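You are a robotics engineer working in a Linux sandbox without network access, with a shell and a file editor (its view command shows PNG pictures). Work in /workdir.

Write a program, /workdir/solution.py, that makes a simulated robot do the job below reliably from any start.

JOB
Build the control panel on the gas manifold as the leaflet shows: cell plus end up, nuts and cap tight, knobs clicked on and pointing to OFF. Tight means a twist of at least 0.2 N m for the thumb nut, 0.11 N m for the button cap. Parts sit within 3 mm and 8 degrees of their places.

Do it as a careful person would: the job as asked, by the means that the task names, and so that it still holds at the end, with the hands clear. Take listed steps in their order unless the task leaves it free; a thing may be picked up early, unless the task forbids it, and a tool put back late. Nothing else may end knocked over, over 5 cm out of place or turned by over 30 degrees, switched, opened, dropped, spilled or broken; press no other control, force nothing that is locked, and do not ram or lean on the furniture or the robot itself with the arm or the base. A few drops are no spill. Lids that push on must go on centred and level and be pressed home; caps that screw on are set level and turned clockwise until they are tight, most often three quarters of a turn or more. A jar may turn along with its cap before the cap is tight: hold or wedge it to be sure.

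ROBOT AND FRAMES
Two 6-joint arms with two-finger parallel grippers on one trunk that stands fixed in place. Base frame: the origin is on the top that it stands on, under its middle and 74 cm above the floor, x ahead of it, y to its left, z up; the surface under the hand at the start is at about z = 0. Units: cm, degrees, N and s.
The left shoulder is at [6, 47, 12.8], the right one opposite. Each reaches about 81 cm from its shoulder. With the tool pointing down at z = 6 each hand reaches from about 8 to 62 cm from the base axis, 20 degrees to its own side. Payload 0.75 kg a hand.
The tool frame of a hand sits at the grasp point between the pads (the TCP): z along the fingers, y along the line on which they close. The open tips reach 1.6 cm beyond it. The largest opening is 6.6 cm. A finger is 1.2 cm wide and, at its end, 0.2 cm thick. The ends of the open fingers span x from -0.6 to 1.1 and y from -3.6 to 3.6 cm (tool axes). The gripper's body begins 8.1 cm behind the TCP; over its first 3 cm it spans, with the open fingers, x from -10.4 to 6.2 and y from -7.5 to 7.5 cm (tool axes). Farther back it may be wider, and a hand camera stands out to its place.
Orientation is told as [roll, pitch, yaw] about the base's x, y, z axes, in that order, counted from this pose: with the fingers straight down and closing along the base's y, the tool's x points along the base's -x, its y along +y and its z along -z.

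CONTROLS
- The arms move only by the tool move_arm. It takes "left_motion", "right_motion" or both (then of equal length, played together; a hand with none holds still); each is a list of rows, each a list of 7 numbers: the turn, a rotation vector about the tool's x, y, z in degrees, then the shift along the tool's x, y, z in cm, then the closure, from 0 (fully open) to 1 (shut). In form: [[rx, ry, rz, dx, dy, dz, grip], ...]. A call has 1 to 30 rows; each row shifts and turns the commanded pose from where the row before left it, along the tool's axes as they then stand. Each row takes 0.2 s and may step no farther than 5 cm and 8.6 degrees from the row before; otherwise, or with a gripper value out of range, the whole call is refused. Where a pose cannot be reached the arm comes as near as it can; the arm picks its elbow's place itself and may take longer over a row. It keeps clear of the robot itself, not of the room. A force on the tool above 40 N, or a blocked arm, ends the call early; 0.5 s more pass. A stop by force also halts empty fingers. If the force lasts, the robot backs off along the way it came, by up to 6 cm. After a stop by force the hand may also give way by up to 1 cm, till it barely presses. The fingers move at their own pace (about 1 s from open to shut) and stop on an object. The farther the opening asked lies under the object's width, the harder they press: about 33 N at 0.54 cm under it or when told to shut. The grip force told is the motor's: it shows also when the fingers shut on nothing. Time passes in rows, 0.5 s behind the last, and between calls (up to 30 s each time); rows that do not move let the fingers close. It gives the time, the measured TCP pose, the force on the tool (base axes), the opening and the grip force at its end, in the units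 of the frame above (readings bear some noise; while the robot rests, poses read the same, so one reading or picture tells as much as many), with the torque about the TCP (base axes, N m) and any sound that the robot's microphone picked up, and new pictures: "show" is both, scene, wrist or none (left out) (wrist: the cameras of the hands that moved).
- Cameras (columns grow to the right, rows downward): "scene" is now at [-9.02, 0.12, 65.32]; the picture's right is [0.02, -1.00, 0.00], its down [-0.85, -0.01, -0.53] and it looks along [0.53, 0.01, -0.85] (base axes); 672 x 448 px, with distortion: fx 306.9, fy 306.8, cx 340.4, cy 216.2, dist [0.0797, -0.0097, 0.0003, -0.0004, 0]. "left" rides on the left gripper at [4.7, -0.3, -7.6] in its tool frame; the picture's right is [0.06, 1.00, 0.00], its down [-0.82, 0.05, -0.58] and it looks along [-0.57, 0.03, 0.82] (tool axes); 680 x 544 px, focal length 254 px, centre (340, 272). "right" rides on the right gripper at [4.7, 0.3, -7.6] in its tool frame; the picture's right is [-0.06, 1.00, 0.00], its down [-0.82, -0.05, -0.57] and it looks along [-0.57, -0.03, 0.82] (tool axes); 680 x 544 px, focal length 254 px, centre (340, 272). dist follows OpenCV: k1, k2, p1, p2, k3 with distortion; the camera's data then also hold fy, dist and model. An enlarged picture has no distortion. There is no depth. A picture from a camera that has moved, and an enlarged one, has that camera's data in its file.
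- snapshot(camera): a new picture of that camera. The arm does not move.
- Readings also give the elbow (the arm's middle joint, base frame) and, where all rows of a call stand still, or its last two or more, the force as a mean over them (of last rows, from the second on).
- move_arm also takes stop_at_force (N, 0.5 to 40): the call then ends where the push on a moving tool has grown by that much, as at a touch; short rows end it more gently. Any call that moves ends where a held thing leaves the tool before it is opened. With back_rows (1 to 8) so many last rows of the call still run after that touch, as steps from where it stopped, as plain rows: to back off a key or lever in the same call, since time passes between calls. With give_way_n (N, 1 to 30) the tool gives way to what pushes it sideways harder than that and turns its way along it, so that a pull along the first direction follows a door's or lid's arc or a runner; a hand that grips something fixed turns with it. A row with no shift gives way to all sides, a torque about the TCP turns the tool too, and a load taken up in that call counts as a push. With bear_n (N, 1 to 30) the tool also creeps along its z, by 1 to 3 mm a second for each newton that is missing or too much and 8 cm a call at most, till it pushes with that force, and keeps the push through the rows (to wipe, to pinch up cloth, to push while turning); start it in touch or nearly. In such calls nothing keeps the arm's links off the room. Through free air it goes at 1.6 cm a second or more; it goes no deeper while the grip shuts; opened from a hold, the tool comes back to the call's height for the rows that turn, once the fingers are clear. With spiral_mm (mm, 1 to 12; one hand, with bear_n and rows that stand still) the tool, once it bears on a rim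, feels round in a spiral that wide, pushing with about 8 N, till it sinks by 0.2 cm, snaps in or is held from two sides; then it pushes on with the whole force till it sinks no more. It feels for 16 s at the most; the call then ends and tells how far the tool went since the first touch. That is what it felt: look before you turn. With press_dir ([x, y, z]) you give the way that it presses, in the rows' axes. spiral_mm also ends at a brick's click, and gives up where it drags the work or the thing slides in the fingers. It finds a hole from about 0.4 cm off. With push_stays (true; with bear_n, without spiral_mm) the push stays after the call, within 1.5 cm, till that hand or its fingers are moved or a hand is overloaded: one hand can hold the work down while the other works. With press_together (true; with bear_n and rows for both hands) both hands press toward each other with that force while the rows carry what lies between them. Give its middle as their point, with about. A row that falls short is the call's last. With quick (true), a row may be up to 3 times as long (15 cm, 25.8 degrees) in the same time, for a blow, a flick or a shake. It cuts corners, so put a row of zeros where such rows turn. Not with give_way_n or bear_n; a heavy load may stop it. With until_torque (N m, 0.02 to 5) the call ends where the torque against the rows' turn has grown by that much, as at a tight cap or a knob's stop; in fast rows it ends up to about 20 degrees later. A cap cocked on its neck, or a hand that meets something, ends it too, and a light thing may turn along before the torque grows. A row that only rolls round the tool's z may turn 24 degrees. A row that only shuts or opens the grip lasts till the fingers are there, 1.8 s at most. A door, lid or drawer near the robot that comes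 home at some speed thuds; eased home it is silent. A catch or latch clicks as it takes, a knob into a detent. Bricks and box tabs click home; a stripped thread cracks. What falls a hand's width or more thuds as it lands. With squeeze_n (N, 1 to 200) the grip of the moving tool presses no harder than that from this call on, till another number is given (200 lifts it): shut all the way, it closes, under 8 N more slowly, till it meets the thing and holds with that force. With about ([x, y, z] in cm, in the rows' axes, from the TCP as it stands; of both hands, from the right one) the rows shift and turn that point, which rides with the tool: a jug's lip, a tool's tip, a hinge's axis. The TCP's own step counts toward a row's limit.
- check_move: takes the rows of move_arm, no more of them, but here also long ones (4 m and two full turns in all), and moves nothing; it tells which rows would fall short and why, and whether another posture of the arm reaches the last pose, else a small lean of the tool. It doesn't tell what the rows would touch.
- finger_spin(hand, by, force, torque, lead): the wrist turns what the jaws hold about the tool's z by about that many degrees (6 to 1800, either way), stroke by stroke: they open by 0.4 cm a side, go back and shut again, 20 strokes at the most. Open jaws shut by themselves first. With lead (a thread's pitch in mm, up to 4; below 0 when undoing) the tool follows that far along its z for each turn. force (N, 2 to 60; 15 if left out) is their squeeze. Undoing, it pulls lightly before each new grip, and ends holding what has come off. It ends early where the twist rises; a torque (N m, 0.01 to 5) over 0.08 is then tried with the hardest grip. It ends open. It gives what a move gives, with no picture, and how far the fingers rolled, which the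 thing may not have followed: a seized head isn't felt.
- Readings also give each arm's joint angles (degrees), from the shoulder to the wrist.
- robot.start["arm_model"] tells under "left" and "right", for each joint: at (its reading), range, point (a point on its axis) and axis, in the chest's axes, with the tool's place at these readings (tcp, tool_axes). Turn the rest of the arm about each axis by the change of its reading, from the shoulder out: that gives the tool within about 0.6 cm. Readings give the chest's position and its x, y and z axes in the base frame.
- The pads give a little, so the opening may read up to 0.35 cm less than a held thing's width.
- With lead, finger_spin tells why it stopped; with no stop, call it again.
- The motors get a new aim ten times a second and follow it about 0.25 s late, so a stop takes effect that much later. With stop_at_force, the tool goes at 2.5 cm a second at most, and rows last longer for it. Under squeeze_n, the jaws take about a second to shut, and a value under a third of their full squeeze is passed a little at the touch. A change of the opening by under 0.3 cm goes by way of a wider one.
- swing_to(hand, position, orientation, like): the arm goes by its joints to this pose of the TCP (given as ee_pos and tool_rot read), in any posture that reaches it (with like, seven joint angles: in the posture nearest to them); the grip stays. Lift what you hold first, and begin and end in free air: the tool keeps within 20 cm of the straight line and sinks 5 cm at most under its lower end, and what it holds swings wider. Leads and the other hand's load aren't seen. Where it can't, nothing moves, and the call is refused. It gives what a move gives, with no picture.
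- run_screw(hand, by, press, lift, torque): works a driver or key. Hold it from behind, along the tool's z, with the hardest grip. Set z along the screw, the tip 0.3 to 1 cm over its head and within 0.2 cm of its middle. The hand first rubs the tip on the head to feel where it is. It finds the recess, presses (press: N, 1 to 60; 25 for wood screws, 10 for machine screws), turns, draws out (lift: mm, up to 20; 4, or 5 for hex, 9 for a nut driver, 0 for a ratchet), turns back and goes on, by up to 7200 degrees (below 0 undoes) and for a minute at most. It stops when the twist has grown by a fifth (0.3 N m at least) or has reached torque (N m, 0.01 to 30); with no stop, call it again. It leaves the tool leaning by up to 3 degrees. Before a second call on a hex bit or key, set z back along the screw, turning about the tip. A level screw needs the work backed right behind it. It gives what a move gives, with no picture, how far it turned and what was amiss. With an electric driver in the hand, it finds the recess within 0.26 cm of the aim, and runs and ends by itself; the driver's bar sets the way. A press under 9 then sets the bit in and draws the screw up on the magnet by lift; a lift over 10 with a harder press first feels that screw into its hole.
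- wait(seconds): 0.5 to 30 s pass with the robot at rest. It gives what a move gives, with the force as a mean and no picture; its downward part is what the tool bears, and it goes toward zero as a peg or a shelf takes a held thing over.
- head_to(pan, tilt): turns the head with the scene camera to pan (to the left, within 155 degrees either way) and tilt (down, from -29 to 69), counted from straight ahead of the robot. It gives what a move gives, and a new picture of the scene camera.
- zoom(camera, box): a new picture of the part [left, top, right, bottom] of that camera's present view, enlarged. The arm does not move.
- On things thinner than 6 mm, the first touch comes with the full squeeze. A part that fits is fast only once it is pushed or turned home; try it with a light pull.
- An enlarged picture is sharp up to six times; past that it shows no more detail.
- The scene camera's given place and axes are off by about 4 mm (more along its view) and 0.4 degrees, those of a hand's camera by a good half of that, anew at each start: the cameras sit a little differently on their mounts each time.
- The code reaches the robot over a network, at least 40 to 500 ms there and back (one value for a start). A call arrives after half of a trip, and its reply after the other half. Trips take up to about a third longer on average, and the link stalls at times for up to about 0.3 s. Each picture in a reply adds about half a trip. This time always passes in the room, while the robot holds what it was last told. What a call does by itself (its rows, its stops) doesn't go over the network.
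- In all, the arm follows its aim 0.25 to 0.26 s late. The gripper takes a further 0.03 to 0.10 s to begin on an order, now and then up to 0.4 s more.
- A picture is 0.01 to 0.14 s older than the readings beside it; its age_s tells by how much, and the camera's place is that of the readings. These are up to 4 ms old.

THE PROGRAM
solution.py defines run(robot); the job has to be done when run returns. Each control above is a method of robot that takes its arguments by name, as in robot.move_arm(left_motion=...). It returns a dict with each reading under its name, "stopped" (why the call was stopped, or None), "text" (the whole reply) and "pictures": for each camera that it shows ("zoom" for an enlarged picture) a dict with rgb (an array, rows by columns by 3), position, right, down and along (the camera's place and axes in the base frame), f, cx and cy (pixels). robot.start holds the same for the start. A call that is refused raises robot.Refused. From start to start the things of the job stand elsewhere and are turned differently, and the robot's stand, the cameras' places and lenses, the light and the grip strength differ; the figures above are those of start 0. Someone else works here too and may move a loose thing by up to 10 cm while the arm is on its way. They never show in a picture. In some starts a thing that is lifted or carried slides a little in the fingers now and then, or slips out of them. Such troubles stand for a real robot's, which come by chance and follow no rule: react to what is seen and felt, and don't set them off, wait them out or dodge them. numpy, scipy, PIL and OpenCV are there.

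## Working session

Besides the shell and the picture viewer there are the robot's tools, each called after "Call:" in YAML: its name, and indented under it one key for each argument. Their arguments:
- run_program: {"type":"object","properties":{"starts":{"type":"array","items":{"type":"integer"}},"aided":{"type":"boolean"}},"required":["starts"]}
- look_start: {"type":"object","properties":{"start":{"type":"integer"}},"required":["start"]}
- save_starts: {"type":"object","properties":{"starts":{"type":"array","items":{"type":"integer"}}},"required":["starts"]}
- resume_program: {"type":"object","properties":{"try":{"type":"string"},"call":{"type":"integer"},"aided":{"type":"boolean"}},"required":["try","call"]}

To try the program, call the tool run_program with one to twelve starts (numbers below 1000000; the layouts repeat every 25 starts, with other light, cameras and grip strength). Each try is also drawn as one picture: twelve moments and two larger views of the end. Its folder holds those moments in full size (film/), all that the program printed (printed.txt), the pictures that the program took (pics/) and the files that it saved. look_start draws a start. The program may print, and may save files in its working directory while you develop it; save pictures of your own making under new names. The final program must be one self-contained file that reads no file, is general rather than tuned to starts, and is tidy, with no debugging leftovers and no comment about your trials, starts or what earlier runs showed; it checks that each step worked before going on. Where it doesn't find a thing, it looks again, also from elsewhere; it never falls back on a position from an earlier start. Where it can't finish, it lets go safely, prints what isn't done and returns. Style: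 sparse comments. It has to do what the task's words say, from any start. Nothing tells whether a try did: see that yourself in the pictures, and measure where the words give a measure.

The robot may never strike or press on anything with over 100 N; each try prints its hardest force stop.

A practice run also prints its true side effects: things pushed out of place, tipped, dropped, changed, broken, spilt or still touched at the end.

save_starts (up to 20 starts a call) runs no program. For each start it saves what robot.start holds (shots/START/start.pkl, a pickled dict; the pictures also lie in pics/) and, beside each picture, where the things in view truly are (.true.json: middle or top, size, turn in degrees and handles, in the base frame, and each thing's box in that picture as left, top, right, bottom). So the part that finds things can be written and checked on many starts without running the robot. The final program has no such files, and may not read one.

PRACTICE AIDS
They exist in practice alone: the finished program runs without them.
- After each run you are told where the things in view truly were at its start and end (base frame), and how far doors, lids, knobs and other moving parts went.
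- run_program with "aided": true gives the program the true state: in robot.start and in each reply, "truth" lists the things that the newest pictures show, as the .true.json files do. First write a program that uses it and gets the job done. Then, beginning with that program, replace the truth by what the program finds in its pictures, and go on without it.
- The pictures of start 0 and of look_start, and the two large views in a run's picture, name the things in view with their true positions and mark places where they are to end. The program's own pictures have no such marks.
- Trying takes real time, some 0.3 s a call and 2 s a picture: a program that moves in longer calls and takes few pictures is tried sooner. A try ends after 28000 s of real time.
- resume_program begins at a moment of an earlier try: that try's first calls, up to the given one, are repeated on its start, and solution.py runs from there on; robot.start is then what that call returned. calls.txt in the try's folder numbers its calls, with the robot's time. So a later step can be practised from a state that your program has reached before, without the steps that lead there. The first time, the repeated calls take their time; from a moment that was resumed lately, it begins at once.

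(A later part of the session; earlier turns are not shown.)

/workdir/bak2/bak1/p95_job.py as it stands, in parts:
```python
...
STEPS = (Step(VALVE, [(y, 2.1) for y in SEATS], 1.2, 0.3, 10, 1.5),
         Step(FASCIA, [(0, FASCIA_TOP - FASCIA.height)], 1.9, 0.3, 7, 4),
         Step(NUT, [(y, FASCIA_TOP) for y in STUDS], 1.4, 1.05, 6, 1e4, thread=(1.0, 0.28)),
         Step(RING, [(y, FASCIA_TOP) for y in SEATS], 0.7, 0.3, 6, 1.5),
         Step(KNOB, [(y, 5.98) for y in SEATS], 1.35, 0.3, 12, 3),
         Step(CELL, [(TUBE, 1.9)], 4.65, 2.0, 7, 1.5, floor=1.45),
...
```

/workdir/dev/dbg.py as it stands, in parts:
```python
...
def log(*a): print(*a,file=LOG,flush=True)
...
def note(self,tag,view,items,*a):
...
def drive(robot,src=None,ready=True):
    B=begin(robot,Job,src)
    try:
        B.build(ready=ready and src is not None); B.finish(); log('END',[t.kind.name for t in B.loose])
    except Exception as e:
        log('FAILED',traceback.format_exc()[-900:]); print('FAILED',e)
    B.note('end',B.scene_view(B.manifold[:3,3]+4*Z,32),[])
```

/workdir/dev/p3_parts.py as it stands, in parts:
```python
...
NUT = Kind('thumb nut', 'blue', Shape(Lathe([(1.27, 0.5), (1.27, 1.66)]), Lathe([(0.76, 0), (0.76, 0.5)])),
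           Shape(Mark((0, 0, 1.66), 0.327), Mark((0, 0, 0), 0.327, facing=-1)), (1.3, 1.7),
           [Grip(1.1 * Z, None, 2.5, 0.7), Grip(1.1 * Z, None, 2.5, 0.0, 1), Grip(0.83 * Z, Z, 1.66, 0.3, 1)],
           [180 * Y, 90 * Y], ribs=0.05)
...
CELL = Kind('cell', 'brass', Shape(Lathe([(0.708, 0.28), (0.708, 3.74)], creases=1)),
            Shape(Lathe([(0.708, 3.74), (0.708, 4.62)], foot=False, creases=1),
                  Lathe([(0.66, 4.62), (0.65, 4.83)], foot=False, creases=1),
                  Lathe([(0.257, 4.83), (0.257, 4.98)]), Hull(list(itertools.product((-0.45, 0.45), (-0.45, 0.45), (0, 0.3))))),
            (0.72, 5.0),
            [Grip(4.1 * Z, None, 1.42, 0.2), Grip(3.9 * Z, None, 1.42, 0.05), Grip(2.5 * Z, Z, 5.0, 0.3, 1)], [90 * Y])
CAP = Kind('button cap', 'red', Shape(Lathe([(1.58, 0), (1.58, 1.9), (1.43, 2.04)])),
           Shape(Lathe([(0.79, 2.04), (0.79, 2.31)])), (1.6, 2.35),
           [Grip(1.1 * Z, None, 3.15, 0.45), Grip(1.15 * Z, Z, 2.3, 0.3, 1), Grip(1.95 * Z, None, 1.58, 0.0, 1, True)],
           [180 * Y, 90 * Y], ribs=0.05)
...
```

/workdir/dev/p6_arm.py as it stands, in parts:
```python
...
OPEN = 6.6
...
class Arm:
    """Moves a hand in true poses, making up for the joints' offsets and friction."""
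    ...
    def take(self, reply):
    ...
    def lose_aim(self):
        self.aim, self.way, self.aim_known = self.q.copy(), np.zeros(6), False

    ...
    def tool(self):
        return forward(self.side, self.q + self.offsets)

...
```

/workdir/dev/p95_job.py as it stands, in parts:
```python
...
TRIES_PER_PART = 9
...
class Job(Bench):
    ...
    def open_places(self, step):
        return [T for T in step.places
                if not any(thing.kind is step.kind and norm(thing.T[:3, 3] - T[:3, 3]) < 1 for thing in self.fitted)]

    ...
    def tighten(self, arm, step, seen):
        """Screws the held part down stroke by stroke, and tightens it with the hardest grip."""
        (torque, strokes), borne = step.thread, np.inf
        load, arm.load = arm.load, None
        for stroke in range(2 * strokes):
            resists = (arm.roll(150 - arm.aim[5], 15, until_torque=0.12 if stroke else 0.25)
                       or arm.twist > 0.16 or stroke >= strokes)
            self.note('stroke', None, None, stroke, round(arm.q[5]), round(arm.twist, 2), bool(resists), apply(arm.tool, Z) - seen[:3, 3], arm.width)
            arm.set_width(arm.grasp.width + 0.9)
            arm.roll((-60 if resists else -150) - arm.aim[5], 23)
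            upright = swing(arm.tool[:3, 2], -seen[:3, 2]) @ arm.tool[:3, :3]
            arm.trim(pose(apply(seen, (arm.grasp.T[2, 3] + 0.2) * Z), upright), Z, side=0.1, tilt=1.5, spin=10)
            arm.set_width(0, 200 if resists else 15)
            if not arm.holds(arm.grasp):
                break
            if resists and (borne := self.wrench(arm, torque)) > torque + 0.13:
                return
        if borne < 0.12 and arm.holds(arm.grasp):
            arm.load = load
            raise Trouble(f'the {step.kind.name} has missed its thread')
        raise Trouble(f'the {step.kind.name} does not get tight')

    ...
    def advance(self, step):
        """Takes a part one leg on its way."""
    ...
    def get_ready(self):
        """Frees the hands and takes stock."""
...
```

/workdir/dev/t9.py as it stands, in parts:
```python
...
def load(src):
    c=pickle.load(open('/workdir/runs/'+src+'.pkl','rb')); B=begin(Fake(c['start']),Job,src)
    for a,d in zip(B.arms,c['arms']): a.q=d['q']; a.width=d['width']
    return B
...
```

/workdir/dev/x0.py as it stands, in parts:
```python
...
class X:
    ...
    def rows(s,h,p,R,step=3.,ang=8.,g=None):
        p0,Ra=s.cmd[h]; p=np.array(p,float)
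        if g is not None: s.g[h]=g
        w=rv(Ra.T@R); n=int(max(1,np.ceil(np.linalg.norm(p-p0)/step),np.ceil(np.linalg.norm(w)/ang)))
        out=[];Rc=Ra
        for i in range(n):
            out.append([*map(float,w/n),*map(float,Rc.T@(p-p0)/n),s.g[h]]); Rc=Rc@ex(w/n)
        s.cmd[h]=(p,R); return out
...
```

```bash
cd /workdir/dev; cat dbg.py; cat e6.py; cat e8.py; cat mk.sh
```

```text
import pickle, time, traceback
from PIL import Image, ImageDraw
np.set_printoptions(precision=2, suppress=True, linewidth=220)
LOG=open('log.txt','w'); COUNT=[0]
def log(*a): print(*a,file=LOG,flush=True)
def save(name,obj): pickle.dump(obj,open(name+'.pkl','wb'))
def lite(view):
    v=copy.copy(view); v.maps={}; d=dict(v.__dict__); d.pop('tones'); d['cover']=[]; return d
def note(self,tag,view,items,*a):
    t=max(arm.reply['t'] for arm in self.arms)
    if view is None: return log('%6.1f    '%t,tag,*a)
    COUNT[0]+=1; log('%6.1f #%03d'%(t,COUNT[0]),tag,*a)
    im=view.rgb.copy()
    for (shape,T),col in zip(items,itertools.cycle([(0,255,255),(255,0,255),(255,255,0)])):
        P,D,w=view.edges(shape,T,min(.3,4/view.scale_at(T[:3,3])))
        for u in view.project(apply(T,P)).round().astype(int): im[u[1],u[0]]=col
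    Image.fromarray(im[::-1,::-1] if hasattr(view,'q') else im).save('n%03d.jpg'%COUNT[0],quality=92)
    if KEEP: save('n%03d'%COUNT[0],(tag,lite(view),[T for s,T in items]))
Bench.note=note; KEEP=True
KINDS=[VALVE,NUT,RING,KNOB,CELL,CAP,FASCIA]
class Spy:
    def __init__(s,r): s.r=r; s.n=0; s.start=r.start; s.Refused=r.Refused; s.talk=False
    def __getattr__(s,k):
        f=getattr(s.r,k)
        def g(**a):
            s.n+=1; rep=f(**a)
            extra={x:y for x,y in rep.items() if y is not None and x not in('text','pictures','t','truth') and not x.startswith(('left_','right_','chest','head')) and 'joints allow' not in x and not x.startswith('stopped in') and 'stops so far' not in x}
            if k not in('zoom','snapshot') and (s.talk or extra or 'bear_n' in a) and 'until_torque' not in a:
                log('       call',s.n,k,{x:y for x,y in a.items() if 'motion' not in x and x not in('press_dir','hand','about','position','orientation','like')},str(extra)[:260])
            return rep
        return g
def checkpoint(B,name):
    th=lambda t:t and (KINDS.index(t.kind),t.T,t.score,t.studied)
    save('ck_'+name,dict(n=B.robot.n,start=START[0],arms=[{k:(th(v) if k=='load' else v and (v.T,v.width) if k=='grasp' else v) for k,v in a.__dict__.items() if k not in('robot','reply')} for a in B.arms],mis=[th(t) for t in B.misjudged],spot=B.last_spot,err=B.scene_error,M=B.manifold,furn=[T for s,T in B.furniture],loose=[th(t) for t in B.loose],fitted=[th(t) for t in B.fitted]))
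    log('ck',name)
START=[None]
def begin(robot,cls,src=None):
    spy=Spy(robot)
    if src is None:
        START[0]=dict(robot.start); return cls(spy)
    c=pickle.load(open('/workdir/runs/'+src+'.pkl','rb')); START[0]=spy.start=c['start']; spy.n=c['n']; B=cls(spy); th=lambda t:t and Thing(KINDS[t[0]],*t[1:])
    for a,d in zip(B.arms,c['arms']): a.__dict__.update(d); a.load=th(d['load']); a.grasp=d.get('grasp') and Grasp(*d['grasp']); a.take(robot.start)
    B.misjudged=[th(t) for t in c.get('mis',[])]; B.last_spot=c.get('spot'); B.scene_error,B.manifold=c['err'],c['M']; B.furniture=[(f[0],T) for f,T in zip(FURNITURE,c['furn'])]; B.loose=[th(t) for t in c['loose']]; B.fitted=[th(t) for t in c['fitted']]
    B.ground=Terrain([(STAND,np.eye(4)),(MANIFOLD,B.manifold),(WALL,B.manifold)]+B.furniture)
    B.finished=Terrain([(s.kind.shape,B.manifold@T) for s in STEPS for T in s.places],B.ground); return B

def listing(B): log('   LOOSE',[(t.kind.name.split()[-1],*t.middle.round().astype(int)[:2].tolist(),round(float(t.score),1))+((round(float(t.T[2,2]),1),) if t.T[2,2]<.9 else ()) for t in B.loose])
_survey=Bench.survey
def survey(B):
    _survey(B); listing(B)
    if B.tries: B.note('scene',B.scene_view((38,0,0),75),[(t.kind.shape,t.T) for t in B.loose])
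Bench.survey=survey
_advance=Job.advance
def advance(B,step):
    checkpoint(B,str(B.robot.n)); _advance(B,step)
Job.advance=advance
def drive(robot,src=None,ready=True):
    B=begin(robot,Job,src)
    try:
        B.build(ready=ready and src is not None); B.finish(); log('END',[t.kind.name for t in B.loose])
    except Exception as e:
        log('FAILED',traceback.format_exc()[-900:]); print('FAILED',e)
    B.note('end',B.scene_view(B.manifold[:3,3]+4*Z,32),[])
def run(robot): drive(robot)
def run(robot):
    global STEPS
    STEPS=STEPS[:3]
    drive(robot,'031_start114/ck_393')
#!/bin/sh
# usage: mk.sh extra files...
cd /workdir/dev; cat p[0-9]*.py "$@" > ../solution.py; python3 -m py_compile ../solution.py; date
```

```bash
cd /workdir/dev; mkdir -p ../bak7; cp p*.py ../bak7/; python3 - <<'E'
s=open('p95_job.py').read()
a="for stroke in range(2 * strokes):"; assert a in s
open('p95_job.py','w').write(s.replace(a,"for stroke in range(3 * strokes):"))
E
cat > e13.py <<'E'
import random
PENDING={NUT:1,CELL:1,CAP:1}
_play=Arm.play
def play(arm,rows,aim,**o):
    k=arm.load and arm.load.kind
    if k and PENDING.get(k) and len(rows)>12 and not o:
        PENDING[k]-=1
        n=RND.randint(5,min(20,len(rows)-2)); c=max(0,1-(arm.width+0.6)/OPEN)
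        arm.take(arm.robot.move_arm(**{arm.side+'_motion':rows[:n]+[row[:6]+[c] for row in rows[n:n+3]]}))
        log('DROP',k.name,n,len(rows),arm.tool[:3,3])
        arm.lose_aim(); arm.load=None
        return 'test drop'
    return _play(arm,rows,aim,**o)
Arm.play=play
def build(self,ready=False,which=(1,2,5,6)):
    for step in [STEPS[i] for i in which]:
        self.tries=0
        while (left:=len(self.open_places(step)))>(step.kind is NUT):
            if self.tries>=TRIES_PER_PART:
                log('GAVE UP',step.kind.name); break
            try:
                if not ready: self.get_ready()
                ready=True; self.advance(step)
            except self.setbacks as trouble:
                self.note('TROUBLE',None,None,trouble,traceback.format_exc()[-700:] if isinstance(trouble,ValueError) else ''); ready=False
            self.tries+=1
            if len(self.open_places(step))<left: self.tries,self.picks=0,[]
Job.build=build
def run(robot):
    global RND
    RND=random.Random(int(robot.start['pictures']['scene']['rgb'].sum()))
    drive(robot)
E
./mk.sh dbg.py e13.py
```

```text
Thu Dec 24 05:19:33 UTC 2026
```

Call:
run_program:
  starts: [500,501,502,505,508,509,511,513,517,520,522,524]

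```text
start 500: the program ran to its end; ended at 633 s after 378 calls; force stops 0; side effects: none; picture: runs/040_start500/film.png
truly, at the start (base frame, cm): panel fascia middle [14.6, -3.3, 0.9], turned -97.0 degrees; gas valve middle [29.7, -10.2, 2.6], turned 29.0 degrees; dial ring middle [48.1, -1.5, 0.6], turned -49.0 degrees; gas valve middle [45.7, -28.6, 2.6], turned -113.0 degrees; dial ring middle [28.7, 38.8, 0.6], turned 140.0 degrees; gas valve middle [48.4, -10.0, 2.6], turned -171.0 degrees; dial ring middle [59.1, 33.2, 0.6], turned -121.0 degrees; gas valve middle [42.1, -38.2, 2.6], turned -78.0 degrees; dial ring middle [17.1, 22.0, 0.6], turned 159.0 degrees; igniter cell middle [52.5, -39.4, 2.5], turned 121.0 degrees; valve knob middle [48.1, 19.9, 1.3], turned -12.0 degrees; valve knob middle [45.3, 45.2, 1.3], turned -44.0 degrees; valve knob middle [46.7, 33.0, 1.3], turned 67.0 degrees; valve knob middle [35.0, 26.2, 1.3], turned -170.0 degrees; thumb nut middle [48.4, -16.6, 0.9], turned 50.0 degrees; thumb nut middle [30.5, -44.3, 0.9], turned -135.0 degrees
truly, at the end (base frame, cm): panel fascia middle [40.2, -0.1, 4.5], turned -90.0 degrees; gas valve middle [29.7, -10.2, 2.6], turned 29.0 degrees; dial ring middle [23.9, -17.5, 0.6], turned 162.0 degrees; gas valve middle [45.7, -28.6, 2.6], turned -113.0 degrees; dial ring middle [28.7, 38.8, 0.6], turned 140.0 degrees; gas valve middle [48.4, -10.0, 2.6], turned -171.0 degrees; dial ring middle [59.1, 33.2, 0.6], turned -121.0 degrees; gas valve middle [42.1, -38.2, 2.6], turned -78.0 degrees; dial ring middle [17.1, 22.0, 0.6], turned 159.0 degrees; igniter cell middle [46.8, -17.5, 0.7], turned 108.0 degrees; valve knob middle [48.1, 19.9, 1.3],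 turned -12.0 degrees; valve knob middle [45.3, 45.2, 1.3], turned -44.0 degrees; valve knob middle [46.7, 33.0, 1.3], turned 67.0 degrees; valve knob middle [35.0, 26.2, 1.3], turned -170.0 degrees; thumb nut middle [40.2, -18.9, 6.3], turned 111.0 degrees; thumb nut middle [30.5, -44.3, 0.9], turned -135.0 degrees
Not fitted: 4 x valve, 1 x thumb nut, 4 x dial ring, 4 x knob.

start 501: the program ran to its end; ended at 905 s after 525 calls; force stops 0; side effects: none; picture: runs/040_start501/film.png
truly, at the start (base frame, cm): panel fascia middle [11.2, 14.5, 0.9], turned -84.0 degrees; gas valve middle [45.8, -12.5, 2.6], turned -96.0 degrees; dial ring middle [48.7, 38.7, 0.6], turned -172.0 degrees; gas valve middle [47.4, -37.0, 2.6], turned 30.0 degrees; dial ring middle [41.1, 39.9, 0.6], turned 180.0 degrees; gas valve middle [38.8, 2.8, 2.6], turned 31.0 degrees; dial ring middle [39.2, 48.2, 0.6], turned -28.0 degrees; gas valve middle [22.7, 5.2, 2.6], turned 177.0 degrees; dial ring middle [41.8, 28.7, 0.6], turned 117.0 degrees; igniter cell middle [46.7, 8.9, 2.5], turned 91.0 degrees; valve knob middle [20.5, 13.4, 1.3], turned 55.0 degrees; valve knob middle [31.9, 37.2, 1.3], turned 122.0 degrees; valve knob middle [26.2, 48.2, 1.3], turned 118.0 degrees; valve knob middle [59.9, 37.8, 1.3], turned 39.0 degrees; thumb nut middle [13.3, -10.9, 0.9], turned -174.0 degrees; thumb nut middle [51.2, -29.2, 0.9], turned -163.0 degrees
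truly, at the end (base frame, cm): panel fascia middle [35.3, 4.7, 4.5], turned -90.0 degrees; gas valve middle [45.8, -12.5, 2.6], turned -96.0 degrees; dial ring middle [48.7, 38.7, 0.6], turned -172.0 degrees; gas valve middle [47.4, -37.0, 2.6], turned 30.0 degrees; dial ring middle [41.1, 39.9, 0.6], turned 180.0 degrees; gas valve middle [24.6, -3.6, 2.6], turned -32.0 degrees; dial ring middle [39.2, 48.2, 0.6], turned -28.0 degrees; gas valve middle [22.7, 5.2, 2.6], turned 177.0 degrees; dial ring middle [41.8, 28.7, 0.6], turned 117.0 degrees; igniter cell middle [35.2, -8.5, 4.7], turned -132.0 degrees; valve knob middle [20.5, 13.4, 1.3], turned 55.0 degrees; valve knob middle [31.9, 37.2, 1.3], turned 122.0 degrees; valve knob middle [26.2, 48.2, 1.3], turned 118.0 degrees; valve knob middle [59.9, 37.8, 1.3], turned 39.0 degrees; thumb nut middle [35.2, -13.9, 6.3], turned -116.0 degrees; thumb nut middle [25.6, -23.1, 2.3], turned -130.0 degrees
Not fitted: 4 x valve, 1 x thumb nut, 4 x dial ring, 4 x knob.

start 502: the program ran to its end; ended at 760 s after 392 calls; force stops 0; side effects: none; picture: runs/040_start502/film.png
truly, at the start (base frame, cm): panel fascia middle [17.9, 4.8, 0.9], turned -90.0 degrees; gas valve middle [40.4, 11.3, 2.6], turned 53.0 degrees; dial ring middle [39.5, 26.1, 0.6], turned -177.0 degrees; gas valve middle [6.5, -29.3, 2.6], turned -166.0 degrees; dial ring middle [19.0, 43.7, 0.6], turned 134.0 degrees; gas valve middle [24.6, -15.1, 2.6], turned 45.0 degrees; dial ring middle [3.3, 24.9, 0.6], turned 11.0 degrees; gas valve middle [8.4, -16.1, 2.6], turned 171.0 degrees; dial ring middle [44.1, 35.3, 0.6], turned 57.0 degrees; igniter cell middle [32.6, -27.8, 2.5], turned 88.0 degrees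; valve knob middle [9.4, 16.2, 1.3], turned 158.0 degrees; valve knob middle [21.9, 52.3, 1.3], turned -128.0 degrees; valve knob middle [32.7, 33.8, 1.3], turned 83.0 degrees; valve knob middle [24.7, 18.1, 1.3], turned -12.0 degrees; thumb nut middle [41.0, -5.8, 0.9], turned -71.0 degrees; thumb nut middle [30.2, -39.5, 0.9], turned 11.0 degrees
truly, at the end (base frame, cm): panel fascia middle [30.3, 4.7, 4.5], turned -90.0 degrees; gas valve middle [40.4, 11.3, 2.6], turned 53.0 degrees; dial ring middle [39.5, 26.1, 0.6], turned -177.0 degrees; gas valve middle [6.5, -29.3, 2.6], turned -166.0 degrees; dial ring middle [19.0, 43.7, 0.6], turned 134.0 degrees; gas valve middle [24.6, -15.1, 2.6], turned 45.0 degrees; dial ring middle [3.3, 24.9, 0.6], turned 11.0 degrees; gas valve middle [8.4, -16.1, 2.6], turned 171.0 degrees; dial ring middle [44.1, 35.3, 0.6], turned 57.0 degrees; igniter cell middle [36.0, -7.0, 0.7], turned -38.0 degrees; valve knob middle [9.4, 16.2, 1.3], turned 158.0 degrees; valve knob middle [21.9, 52.3, 1.3], turned -128.0 degrees; valve knob middle [32.7, 33.8, 1.3], turned 83.0 degrees; valve knob middle [24.9, 18.2, 1.3], turned -21.0 degrees; thumb nut middle [30.2, -13.9, 6.3], turned 22.0 degrees; thumb nut middle [30.2, -39.5, 0.9], turned 11.0 degrees
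Not fitted: 4 x valve, 1 x thumb nut, 4 x dial ring, 4 x knob.

start 505: the program ran to its end; ended at 794 s after 445 calls; force stops 0; side effects: none; picture: runs/040_start505/film.png
truly, at the start (base frame, cm): panel fascia middle [20.8, -6.3, 0.9], turned -95.0 degrees; gas valve middle [21.0, -49.0, 1.2], turned 175.0 degrees; dial ring middle [8.2, 13.5, 0.6], turned 89.0 degrees; gas valve middle [39.3, -30.6, 2.6], turned 8.0 degrees; dial ring middle [35.1, 32.2, 0.6], turned -148.0 degrees; gas valve middle [45.2, -38.7, 2.6], turned 134.0 degrees; dial ring middle [25.6, 38.6, 0.6], turned -141.0 degrees; gas valve middle [54.5, -39.9, 2.6], turned -62.0 degrees; dial ring middle [49.5, 25.9, 0.6], turned 118.0 degrees; igniter cell middle [45.1, 4.3, 2.5], turned 133.0 degrees; valve knob middle [27.9, 27.6, 1.3], turned 179.0 degrees; valve knob middle [52.4, 34.0, 1.3], turned -5.0 degrees; valve knob middle [15.8, 25.7, 1.3], turned 81.0 degrees; valve knob middle [34.8, 23.6, 1.3], turned -152.0 degrees; thumb nut middle [15.7, -37.4, 0.9], turned -100.0 degrees; thumb nut middle [43.3, -6.0, 0.9], turned 129.0 degrees
truly, at the end (base frame, cm): panel fascia middle [35.2, -5.1, 4.5], turned -90.0 degrees; gas valve middle [21.0, -49.0, 1.2], turned 175.0 degrees; dial ring middle [8.2, 13.5, 0.6], turned 89.0 degrees; gas valve middle [39.3, -30.6, 2.6], turned 8.0 degrees; dial ring middle [35.1, 32.2, 0.6], turned -148.0 degrees; gas valve middle [45.2, -38.7, 2.6], turned 134.0 degrees; dial ring middle [25.6, 38.6, 0.6], turned -141.0 degrees; gas valve middle [54.5, -39.9, 2.6], turned -62.0 degrees; dial ring middle [49.5, 25.9, 0.6], turned 118.0 degrees; valve knob middle [27.9, 27.6, 1.3], turned 179.0 degrees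; valve knob middle [52.4, 34.0, 1.3], turned -5.0 degrees; valve knob middle [15.8, 25.7, 1.3], turned 81.0 degrees; valve knob middle [34.8, 23.6, 1.3], turned -152.0 degrees; thumb nut middle [15.7, -37.4, 0.9], turned -100.0 degrees; thumb nut middle [35.2, -23.9, 6.3], turned -78.0 degrees; button cap middle [35.2, -18.5, 7.0], turned 71.0 degrees
Not fitted: 4 x valve, 1 x thumb nut, 4 x dial ring, 4 x knob.

start 508: the program ran to its end; ended at 905 s after 504 calls; force stops 0; side effects: none; picture: runs/040_start508/film.png
truly, at the start (base frame, cm): panel fascia middle [27.9, -0.2, 0.9], turned -90.0 degrees; gas valve middle [17.4, -5.7, 2.6], turned -104.0 degrees; dial ring middle [19.3, 4.3, 0.6], turned 3.0 degrees; gas valve middle [49.0, -10.7, 2.6], turned 134.0 degrees; dial ring middle [34.5, 27.2, 0.6], turned 154.0 degrees; gas valve middle [11.9, -10.0, 2.6], turned 170.0 degrees; dial ring middle [19.9, 12.0, 0.6], turned 76.0 degrees; gas valve middle [21.7, -21.8, 1.2], turned 24.0 degrees; dial ring middle [42.9, 26.8, 0.6], turned -28.0 degrees; igniter cell middle [37.2, -41.6, 2.5], turned -19.0 degrees; valve knob middle [59.3, 35.2, 1.3], turned -46.0 degrees; valve knob middle [52.1, 34.9, 1.3], turned 76.0 degrees; valve knob middle [50.2, 16.9, 1.3], turned -12.0 degrees; valve knob middle [26.4, 31.5, 1.3], turned 123.0 degrees; thumb nut middle [34.8, -13.8, 0.9], turned -116.0 degrees; thumb nut middle [61.3, -25.1, 0.9], turned 168.0 degrees
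truly, at the end (base frame, cm): panel fascia middle [40.1, -0.2, 4.5], turned -90.0 degrees; gas valve middle [17.4, -5.7, 2.6], turned -104.0 degrees; dial ring middle [19.3, 4.3, 0.6], turned 3.0 degrees; gas valve middle [49.0, -10.7, 2.6], turned 134.0 degrees; dial ring middle [34.5, 27.2, 0.6], turned 154.0 degrees; gas valve middle [11.9, -10.0, 2.6], turned 170.0 degrees; dial ring middle [19.9, 12.0, 0.6], turned 76.0 degrees; gas valve middle [21.7, -21.8, 1.2], turned 24.0 degrees; dial ring middle [42.9, 26.8, 0.6], turned -28.0 degrees; igniter cell middle [35.7, -21.3, 0.7], turned -120.0 degrees; valve knob middle [59.3, 35.2, 1.3], turned -46.0 degrees; valve knob middle [52.1, 34.9, 1.3], turned 76.0 degrees; valve knob middle [50.2, 16.9, 1.3], turned -12.0 degrees; valve knob middle [26.4, 31.5, 1.3], turned 123.0 degrees; thumb nut middle [34.8, -13.8, 0.9], turned -116.0 degrees; thumb nut middle [40.2, 18.5, 6.3], turned 33.0 degrees
Setback while putting down: stopped in row 5 (right hand): the held thing left the tool; the commanded pose is now the measured one.
Not fitted: 4 x valve, 1 x thumb nut, 4 x dial ring, 4 x knob.

start 509: the program ran to its end; ended at 838 s after 417 calls; force stops 0; side effects: none; picture: runs/040_start509/film.png
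truly, at the start (base frame, cm): panel fascia middle [14.0, -5.7, 0.9], turned 91.0 degrees; gas valve middle [23.8, -21.0, 2.6], turned 18.0 degrees; dial ring middle [29.9, 18.6, 0.6], turned 133.0 degrees; gas valve middle [55.6, -35.5, 2.6], turned -96.0 degrees; dial ring middle [31.8, 35.3, 0.6], turned -107.0 degrees; gas valve middle [47.6, -11.6, 2.6], turned -70.0 degrees; dial ring middle [62.9, 37.1, 0.6], turned -109.0 degrees; gas valve middle [55.8, -40.4, 2.6], turned 85.0 degrees; dial ring middle [48.3, 25.4, 0.6], turned 67.0 degrees; igniter cell middle [49.3, -16.9, 2.5], turned -11.0 degrees; valve knob middle [50.7, 1.0, 1.3], turned 85.0 degrees; valve knob middle [47.2, 7.7, 1.3], turned -165.0 degrees; valve knob middle [37.5, 24.8, 1.3], turned -4.0 degrees; valve knob middle [43.9, 43.1, 1.3], turned 120.0 degrees; thumb nut middle [28.4, -1.7, 0.9], turned -16.0 degrees; thumb nut middle [27.7, -10.9, 0.9], turned 142.0 degrees
truly, at the end (base frame, cm): panel fascia middle [40.2, -0.1, 4.5], turned -90.0 degrees; gas valve middle [23.8, -21.0, 2.6], turned 18.0 degrees; dial ring middle [29.9, 18.6, 0.6], turned 133.0 degrees; gas valve middle [55.6, -35.5, 2.6], turned -96.0 degrees; dial ring middle [31.8, 35.3, 0.6], turned -107.0 degrees; gas valve middle [47.6, -11.6, 2.6], turned -70.0 degrees; dial ring middle [62.9, 37.1, 0.6], turned -109.0 degrees; gas valve middle [55.8, -40.4, 2.6], turned 85.0 degrees; dial ring middle [48.3, 25.4, 0.6], turned 67.0 degrees; valve knob middle [50.7, 1.0, 1.3], turned 85.0 degrees; valve knob middle [47.2, 7.7, 1.3], turned -165.0 degrees; valve knob middle [37.5, 24.8, 1.3], turned -4.0 degrees; valve knob middle [43.9, 43.1, 1.3], turned 120.0 degrees; thumb nut middle [40.2, 18.5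, 6.3], turned 99.0 degrees; thumb nut middle [33.6, -15.1, 0.9], turned -179.0 degrees; button cap middle [40.2, -13.5, 7.0], turned -177.0 degrees
Not fitted: 4 x valve, 1 x thumb nut, 4 x dial ring, 4 x knob.

start 511: the program ran to its end; ended at 548 s after 324 calls; force stops 0; side effects: none; picture: runs/040_start511/film.png
truly, at the start (base frame, cm): panel fascia middle [22.6, 5.5, 0.9], turned -86.0 degrees; gas valve middle [11.6, -2.2, 2.6], turned -135.0 degrees; dial ring middle [36.4, 30.9, 0.6], turned 168.0 degrees; gas valve middle [9.4, -10.6, 2.6], turned -15.0 degrees; dial ring middle [31.3, 38.8, 0.6], turned 25.0 degrees; gas valve middle [45.2, -36.7, 2.6], turned -151.0 degrees; dial ring middle [44.8, 36.9, 0.6], turned -154.0 degrees; gas valve middle [43.0, -11.2, 2.6], turned 106.0 degrees; dial ring middle [10.5, 32.5, 0.6], turned 59.0 degrees; igniter cell middle [7.3, -29.1, 2.5], turned -86.0 degrees; valve knob middle [18.0, 34.1, 1.3], turned 162.0 degrees; valve knob middle [57.7, 37.6, 1.3], turned 6.0 degrees; valve knob middle [43.2, 19.7, 1.3], turned 114.0 degrees; valve knob middle [25.8, 46.2, 1.3], turned -11.0 degrees; thumb nut middle [40.4, -18.0, 0.9], turned 47.0 degrees; thumb nut middle [33.0, -39.3, 0.9], turned -96.0 degrees
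truly, at the end (base frame, cm): panel fascia middle [35.3, 4.9, 4.5], turned -90.0 degrees; gas valve middle [11.6, -2.2, 2.6], turned -135.0 degrees; dial ring middle [36.4, 30.9, 0.6], turned 168.0 degrees; gas valve middle [9.4, -10.6, 2.6], turned -15.0 degrees; dial ring middle [31.3, 38.8, 0.6], turned 25.0 degrees; gas valve middle [45.2, -36.7, 2.6], turned -151.0 degrees; dial ring middle [44.8, 36.9, 0.6], turned -154.0 degrees; gas valve middle [43.0, -11.2, 2.6], turned 106.0 degrees; dial ring middle [10.5, 32.5, 0.6], turned 59.0 degrees; igniter cell middle [25.4, -16.2, 0.7], turned -38.0 degrees; valve knob middle [18.0, 34.1, 1.3], turned 162.0 degrees; valve knob middle [57.7, 37.6, 1.3], turned 6.0 degrees; valve knob middle [43.2, 19.7, 1.3], turned 114.0 degrees; valve knob middle [25.8, 46.2, 1.3], turned -11.0 degrees; thumb nut middle [26.2, -33.5, 1.2], turned 75.0 degrees; thumb nut middle [35.2, -13.9, 6.3], turned 16.0 degrees
Not fitted: 4 x valve, 1 x thumb nut, 4 x dial ring, 4 x knob.

start 513: the program ran to its end; ended at 896 s after 528 calls; force stops 0; side effects: none; picture: runs/040_start513/film.png
truly, at the start (base frame, cm): panel fascia middle [27.1, -4.5, 0.9], turned -90.0 degrees; gas valve middle [55.4, -48.0, 2.6], turned -127.0 degrees; dial ring middle [15.5, 13.9, 0.6], turned -100.0 degrees; gas valve middle [44.8, -39.2, 2.6], turned -112.0 degrees; dial ring middle [26.6, 32.2, 0.6], turned 158.0 degrees; gas valve middle [34.3, -3.2, 2.6], turned 140.0 degrees; dial ring middle [48.8, 12.0, 0.6], turned 161.0 degrees; gas valve middle [20.1, -25.9, 2.6], turned 141.0 degrees; dial ring middle [53.4, 34.2, 0.6], turned 157.0 degrees; igniter cell middle [49.8, -23.7, 2.5], turned 61.0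 degrees; valve knob middle [43.2, 27.1, 1.3], turned 3.0 degrees; valve knob middle [32.9, 23.7, 1.3], turned 96.0 degrees; valve knob middle [53.9, 20.2, 1.3], turned -106.0 degrees; valve knob middle [52.9, 43.2, 1.3], turned -75.0 degrees; thumb nut middle [48.5, -15.9, 0.9], turned -156.0 degrees; thumb nut middle [59.4, -33.5, 0.9], turned -158.0 degrees
truly, at the end (base frame, cm): panel fascia middle [40.1, -5.1, 4.5], turned -90.0 degrees; gas valve middle [55.4, -48.0, 2.6], turned -127.0 degrees; dial ring middle [15.5, 13.9, 0.6], turned -100.0 degrees; gas valve middle [44.8, -39.2, 2.6], turned -112.0 degrees; dial ring middle [26.6, 32.2, 0.6], turned 158.0 degrees; gas valve middle [34.3, -3.2, 2.6], turned 140.0 degrees; dial ring middle [48.8, 12.0, 0.6], turned 161.0 degrees; gas valve middle [20.1, -25.9, 2.6], turned 141.0 degrees; dial ring middle [53.4, 34.2, 0.6], turned 157.0 degrees; valve knob middle [43.2, 27.1, 1.3], turned 3.0 degrees; valve knob middle [32.9, 23.7, 1.3], turned 96.0 degrees; valve knob middle [53.9, 20.2, 1.3], turned -106.0 degrees; valve knob middle [52.9, 43.2, 1.3], turned -75.0 degrees; thumb nut middle [27.9, -11.4, 0.9], turned -166.0 degrees; thumb nut middle [40.2, -23.9, 6.3], turned -132.0 degrees; button cap middle [40.2, -18.5, 7.0], turned 173.0 degrees
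Not fitted: 4 x valve, 1 x thumb nut, 4 x dial ring, 4 x knob.

start 517: the program ran to its end; ended at 916 s after 559 calls; force stops 2, the hardest at 51 N; side effects: none; picture: runs/040_start517/film.png
truly, at the start (base frame, cm): panel fascia middle [14.1, 4.4, 0.9], turned -101.0 degrees; gas valve middle [49.0, -46.0, 2.6], turned -111.0 degrees; dial ring middle [41.3, 38.0, 0.6], turned -142.0 degrees; gas valve middle [49.4, -33.6, 2.6], turned -121.0 degrees; dial ring middle [23.0, 30.7, 0.6], turned -112.0 degrees; gas valve middle [29.9, -41.1, 2.6], turned -174.0 degrees; dial ring middle [34.0, 4.2, 0.6], turned 9.0 degrees; gas valve middle [53.8, -9.0, 2.6], turned 177.0 degrees; dial ring middle [51.6, 7.4, 0.6], turned 101.0 degrees; igniter cell middle [31.5, -6.2, 2.5], turned 172.0 degrees; valve knob middle [32.5, 12.3, 1.3], turned -69.0 degrees; valve knob middle [25.1, 44.2, 1.3], turned 95.0 degrees; valve knob middle [26.1, 3.5, 1.3], turned 78.0 degrees; valve knob middle [53.8, 30.1, 1.3], turned -154.0 degrees; thumb nut middle [52.2, -2.3, 0.9], turned -164.0 degrees; thumb nut middle [47.8, -11.7, 0.9], turned 14.0 degrees
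truly, at the end (base frame, cm): panel fascia middle [40.3, -0.1, 4.5], turned -90.0 degrees; gas valve middle [49.0, -46.0, 2.6], turned -111.0 degrees; dial ring middle [41.3, 38.0, 0.6], turned -142.0 degrees; gas valve middle [51.0, -34.9, 1.9], turned -122.0 degrees; dial ring middle [23.0, 30.7, 0.6], turned -112.0 degrees; gas valve middle [29.9, -41.1, 2.6], turned -174.0 degrees; dial ring middle [34.0, 4.2, 0.6], turned 9.0 degrees; gas valve middle [53.8, -9.0, 2.6], turned 177.0 degrees; dial ring middle [51.6, 7.4, 0.6], turned 101.0 degrees; igniter cell middle [33.3, -9.2, 0.7], turned -88.0 degrees; valve knob middle [32.5, 12.3, 1.3], turned -69.0 degrees; valve knob middle [25.1, 44.2, 1.3], turned 95.0 degrees; valve knob middle [26.1, 3.5, 1.3], turned 78.0 degrees; valve knob middle [53.8, 30.1, 1.3], turned -154.0 degrees; thumb nut middle [40.2, -18.9, 6.3], turned -115.0 degrees; thumb nut middle [47.8, -11.7, 0.9], turned 14.0 degrees
Setback while putting down: stopped in row 5 (right hand): the force on the tool passed its limit at 47 N (the readings are from after the stop); the commanded pose is now the measured one.
Not fitted: 4 x valve, 1 x thumb nut, 4 x dial ring, 4 x knob.

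start 520: the program ran to its end; ended at 945 s after 509 calls; force stops 0; side effects: none; picture: runs/040_start520/film.png
truly, at the start (base frame, cm): panel fascia middle [32.8, -0.3, 0.9], turned -89.0 degrees; gas valve middle [25.9, -5.4, 2.6], turned 89.0 degrees; dial ring middle [37.4, 32.3, 0.6], turned -44.0 degrees; gas valve middle [10.9, -28.2, 2.6], turned -10.0 degrees; dial ring middle [24.8, 23.0, 0.6], turned 28.0 degrees; gas valve middle [52.8, -24.3, 2.6], turned 101.0 degrees; dial ring middle [15.7, 6.2, 0.6], turned -8.0 degrees; gas valve middle [17.3, -27.2, 2.6], turned 138.0 degrees; dial ring middle [24.6, 11.9, 0.6], turned 165.0 degrees; igniter cell middle [12.5, -18.5, 2.5], turned 98.0 degrees; valve knob middle [62.3, 34.2, 1.3], turned 99.0 degrees; valve knob middle [23.8, 32.4, 1.3], turned -89.0 degrees; valve knob middle [43.3, 39.8, 1.3], turned -150.0 degrees; valve knob middle [48.0, 32.7, 1.3], turned -140.0 degrees; thumb nut middle [44.0, -44.3, 0.9], turned -79.0 degrees; thumb nut middle [24.1, -15.7, 0.9], turned 120.0 degrees
truly, at the end (base frame, cm): panel fascia middle [40.2, -0.1, 4.5], turned -90.0 degrees; gas valve middle [25.9, -5.4, 2.6], turned 89.0 degrees; dial ring middle [37.4, 32.3, 0.6], turned -44.0 degrees; gas valve middle [10.9, -28.2, 2.6], turned -10.0 degrees; dial ring middle [24.8, 23.0, 0.6], turned 28.0 degrees; gas valve middle [52.8, -24.3, 2.6], turned 101.0 degrees; dial ring middle [15.7, 6.2, 0.6], turned -8.0 degrees; gas valve middle [17.3, -27.2, 2.6], turned 138.0 degrees; dial ring middle [24.6, 11.9, 0.6], turned 165.0 degrees; valve knob middle [62.3, 34.2, 1.3], turned 99.0 degrees; valve knob middle [23.8, 32.4, 1.3], turned -89.0 degrees; valve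 knob middle [43.3, 39.8, 1.3], turned -150.0 degrees; valve knob middle [48.0, 32.7, 1.3], turned -140.0 degrees; thumb nut middle [40.2, -18.9, 6.3], turned 85.0 degrees; thumb nut middle [31.6, -16.0, 0.9], turned 39.0 degrees; button cap middle [40.2, -13.5, 7.0], turned 103.0 degrees
Not fitted: 4 x valve, 1 x thumb nut, 4 x dial ring, 4 x knob.

start 522: the program ran to its end; ended at 1533 s after 807 calls; force stops 0; side effects: none; picture: runs/040_start522/film.png
truly, at the start (base frame, cm): panel fascia middle [20.6, 5.6, 0.9], turned -93.0 degrees; gas valve middle [49.4, -5.4, 2.6], turned -29.0 degrees; dial ring middle [37.2, 47.9, 0.6], turned 150.0 degrees; gas valve middle [33.1, -20.3, 2.6], turned -1.0 degrees; dial ring middle [10.2, 30.9, 0.6], turned -39.0 degrees; gas valve middle [32.4, -48.3, 2.6], turned -120.0 degrees; dial ring middle [59.9, 41.9, 0.6], turned 76.0 degrees; gas valve middle [20.9, -33.8, 1.2], turned -175.0 degrees; dial ring middle [50.8, 5.9, 0.6], turned 5.0 degrees; igniter cell middle [50.1, -0.6, 2.5], turned 164.0 degrees; valve knob middle [56.8, 29.4, 1.3], turned 51.0 degrees; valve knob middle [47.2, 23.9, 1.3], turned -119.0 degrees; valve knob middle [44.0, 31.6, 1.3], turned 96.0 degrees; valve knob middle [30.6, 16.2, 1.3], turned -87.0 degrees; thumb nut middle [49.9, -15.5, 0.9], turned 89.0 degrees; thumb nut middle [13.8, -34.9, 0.9], turned 31.0 degrees
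truly, at the end (base frame, cm): panel fascia middle [40.1, 0.0, 4.5], turned -90.0 degrees; gas valve middle [49.4, -5.4, 2.6], turned -29.0 degrees; dial ring middle [37.2, 47.9, 0.6], turned 150.0 degrees; gas valve middle [33.1, -20.3, 2.6], turned -1.0 degrees; dial ring middle [10.2, 30.9, 0.6], turned -39.0 degrees; gas valve middle [32.4, -48.3, 2.6], turned -120.0 degrees; dial ring middle [59.9, 41.9, 0.6], turned 76.0 degrees; gas valve middle [20.9, -33.8, 1.2], turned -175.0 degrees; dial ring middle [50.8, 5.9, 0.6], turned 5.0 degrees; valve knob middle [56.8, 29.4, 1.3], turned 51.0 degrees; valve knob middle [47.2, 23.9, 1.3], turned -119.0 degrees; valve knob middle [44.0, 31.6, 1.3], turned 96.0 degrees; valve knob middle [30.6, 16.2, 1.3], turned -87.0 degrees; thumb nut middle [26.0, -17.7, 0.9], turned 42.0 degrees; thumb nut middle [40.2, -18.9, 6.3], turned 121.0 degrees; button cap middle [40.2, -13.5, 7.0], turned 2.0 degrees
Not fitted: 4 x valve, 1 x thumb nut, 4 x dial ring, 4 x knob.

start 524: the program ran to its end; ended at 880 s after 511 calls; force stops 0; side effects: none; picture: runs/040_start524/film.png
truly, at the start (base frame, cm): panel fascia middle [29.1, -1.0, 0.9], turned -86.0 degrees; gas valve middle [14.0, -26.1, 2.6], turned -176.0 degrees; dial ring middle [59.2, 24.0, 0.6], turned 83.0 degrees; gas valve middle [55.7, -33.5, 2.6], turned 60.0 degrees; dial ring middle [7.3, 23.6, 0.6], turned 165.0 degrees; gas valve middle [12.1, -3.7, 2.6], turned 74.0 degrees; dial ring middle [49.4, 9.4, 0.6], turned -31.0 degrees; gas valve middle [16.4, -19.8, 2.6], turned 149.0 degrees; dial ring middle [54.2, 40.4, 0.6], turned 143.0 degrees; igniter cell middle [33.1, -40.6, 2.5], turned -143.0 degrees; valve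 knob middle [49.5, 25.0, 1.3], turned 31.0 degrees; valve knob middle [59.6, 32.2, 1.3], turned 13.0 degrees; valve knob middle [38.2, 37.0, 1.3], turned -139.0 degrees; valve knob middle [50.2, -8.7, 1.3], turned 148.0 degrees; thumb nut middle [15.1, 6.4, 0.9], turned 51.0 degrees; thumb nut middle [44.3, -27.6, 0.9], turned 89.0 degrees
truly, at the end (base frame, cm): panel fascia middle [40.3, -0.3, 4.5], turned -90.0 degrees; gas valve middle [14.0, -26.1, 2.6], turned -176.0 degrees; dial ring middle [59.2, 24.0, 0.6], turned 83.0 degrees; gas valve middle [55.7, -33.5, 2.6], turned 60.0 degrees; dial ring middle [7.3, 23.6, 0.6], turned 165.0 degrees; gas valve middle [12.1, -3.7, 2.6], turned 74.0 degrees; dial ring middle [49.4, 9.4, 0.6], turned -31.0 degrees; gas valve middle [16.4, -19.8, 2.6], turned 149.0 degrees; dial ring middle [54.2, 40.4, 0.6], turned 143.0 degrees; valve knob middle [49.5, 25.0, 1.3], turned 31.0 degrees; valve knob middle [59.6, 32.2, 1.3], turned 13.0 degrees; valve knob middle [38.2, 37.0, 1.3], turned -139.0 degrees; valve knob middle [50.2, -8.7, 1.3], turned 148.0 degrees; thumb nut middle [15.1, 6.4, 0.9], turned 51.0 degrees; thumb nut middle [40.2, -18.9, 6.3], turned 69.0 degrees; button cap middle [40.2, -13.5, 7.0], turned 20.0 degrees
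Not fitted: 4 x valve, 1 x thumb nut, 4 x dial ring, 4 x knob.
```

```bash
cd /workdir/runs; for s in 500 502 508 511 517; do echo == $s; awk '/DROP cell/{on=1} /PLAN button cap/{if(on) exit} on' 040_start$s/log.txt | grep -v "  step " | sed -E 's/ +/ /g' | cut -c1-230 | uniq -f2 | head -24; done
```

```text
== 500
DROP cell 13 19 [ 41.31 -11.89 14.7 ]
 430.6 TROUBLE test drop 
 452.4 #034 locate cell 1.32 [ 40.3 -12.99 4.57] [-0. 0.02 1. ] 2.05
 LOOSE [('cell', 40, -13, 1.3), ('nut', 31, -45, 1.9), ('knob', 45, 46, 1.8), ('knob', 34, 27, 1.8), ('knob', 48, 21, 1.8), ('cap', 60, -37, 1.8), ('knob', 46, 34, 1.8), ('valve', 42, -38, 1.8), ('valve', 45, -28, 1.6), ('ring', 1
 460.3 #037 scene
ck 264
== 502
DROP cell 11 16 [30.99 -7.23 14.84]
 517.8 TROUBLE test drop 
 544.4 #039 locate cell 1.42 [30.32 -8.71 4.36] [0.02 0.01 1. ] 1.83
 LOOSE [('cell', 30, -9, 1.4), ('nut', 30, -41, 1.9), ('knob', 22, 52, 1.9), ('knob', 25, 18, 1.9), ('knob', 9, 16, 1.8), ('knob', 33, 33, 1.8), ('cap', 37, -15, 1.7), ('ring', 19, 44, 1.7), ('valve', 6, -29, 1.7), ('ring', 3, 25,
 552.8 #042 scene
ck 288
== 508
DROP cell 17 25 [ 37.41 -14.35 14.42]
 448.4 TROUBLE test drop 
 473.3 #031 locate cell 1.2 [ 39.52 -13.21 4.4 ] [-0.02 0.02 1. ] 1.86
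 LOOSE [('cell', 40, -13, 1.2), ('knob', 59, 36, 1.9), ('nut', 34, -14, 1.9), ('cap', 43, -35, 1.8), ('knob', 26, 32, 1.8), ('knob', 51, 35, 1.8), ('knob', 50, 17, 1.8), ('ring', 19, 12, 1.6), ('ring', 18, 4, 1.6), ('ring', 34, 28
 482.5 #034 scene
ck 263
== 511
DROP cell 14 22 [33.27 -9.21 14.59]
 366.2 TROUBLE test drop 
 390.2 #026 locate cell 1.27 [35.57 -8.06 4.38] [-0. 0.03 1. ] 1.85
 LOOSE [('cell', 36, -8, 1.3), ('cap', 17, -29, 1.9), ('knob', 26, 46, 1.9), ('knob', 18, 34, 1.8), ('knob', 57, 38, 1.8), ('knob', 43, 20, 1.8), ('ring', 11, 33, 1.7), ('ring', 36, 31, 1.6), ('valve', 45, -36, 1.6), ('ring', 31, 
 399.1 #029 scene
ck 235
== 517
DROP cell 7 13 [ 41.85 -12.31 14.93]
 433.7 TROUBLE test drop 
 457.1 #032 locate cell 1.34 [ 40.71 -13.42 4.55] [ 0. -0. 1.] 2.03
 LOOSE [('cell', 41, -13, 1.3), ('cap', 43, -43, 1.8), ('nut', 48, -12, 1.8), ('knob', 33, 12, 1.8), ('knob', 54, 30, 1.8), ('valve', 30, -41, 1.8), ('knob', 25, 45, 1.8), ('knob', 26, 3, 1.7), ('valve', 49, -34, 1.7), ('valve', 4
 464.8 #035 scene
ck 266
```

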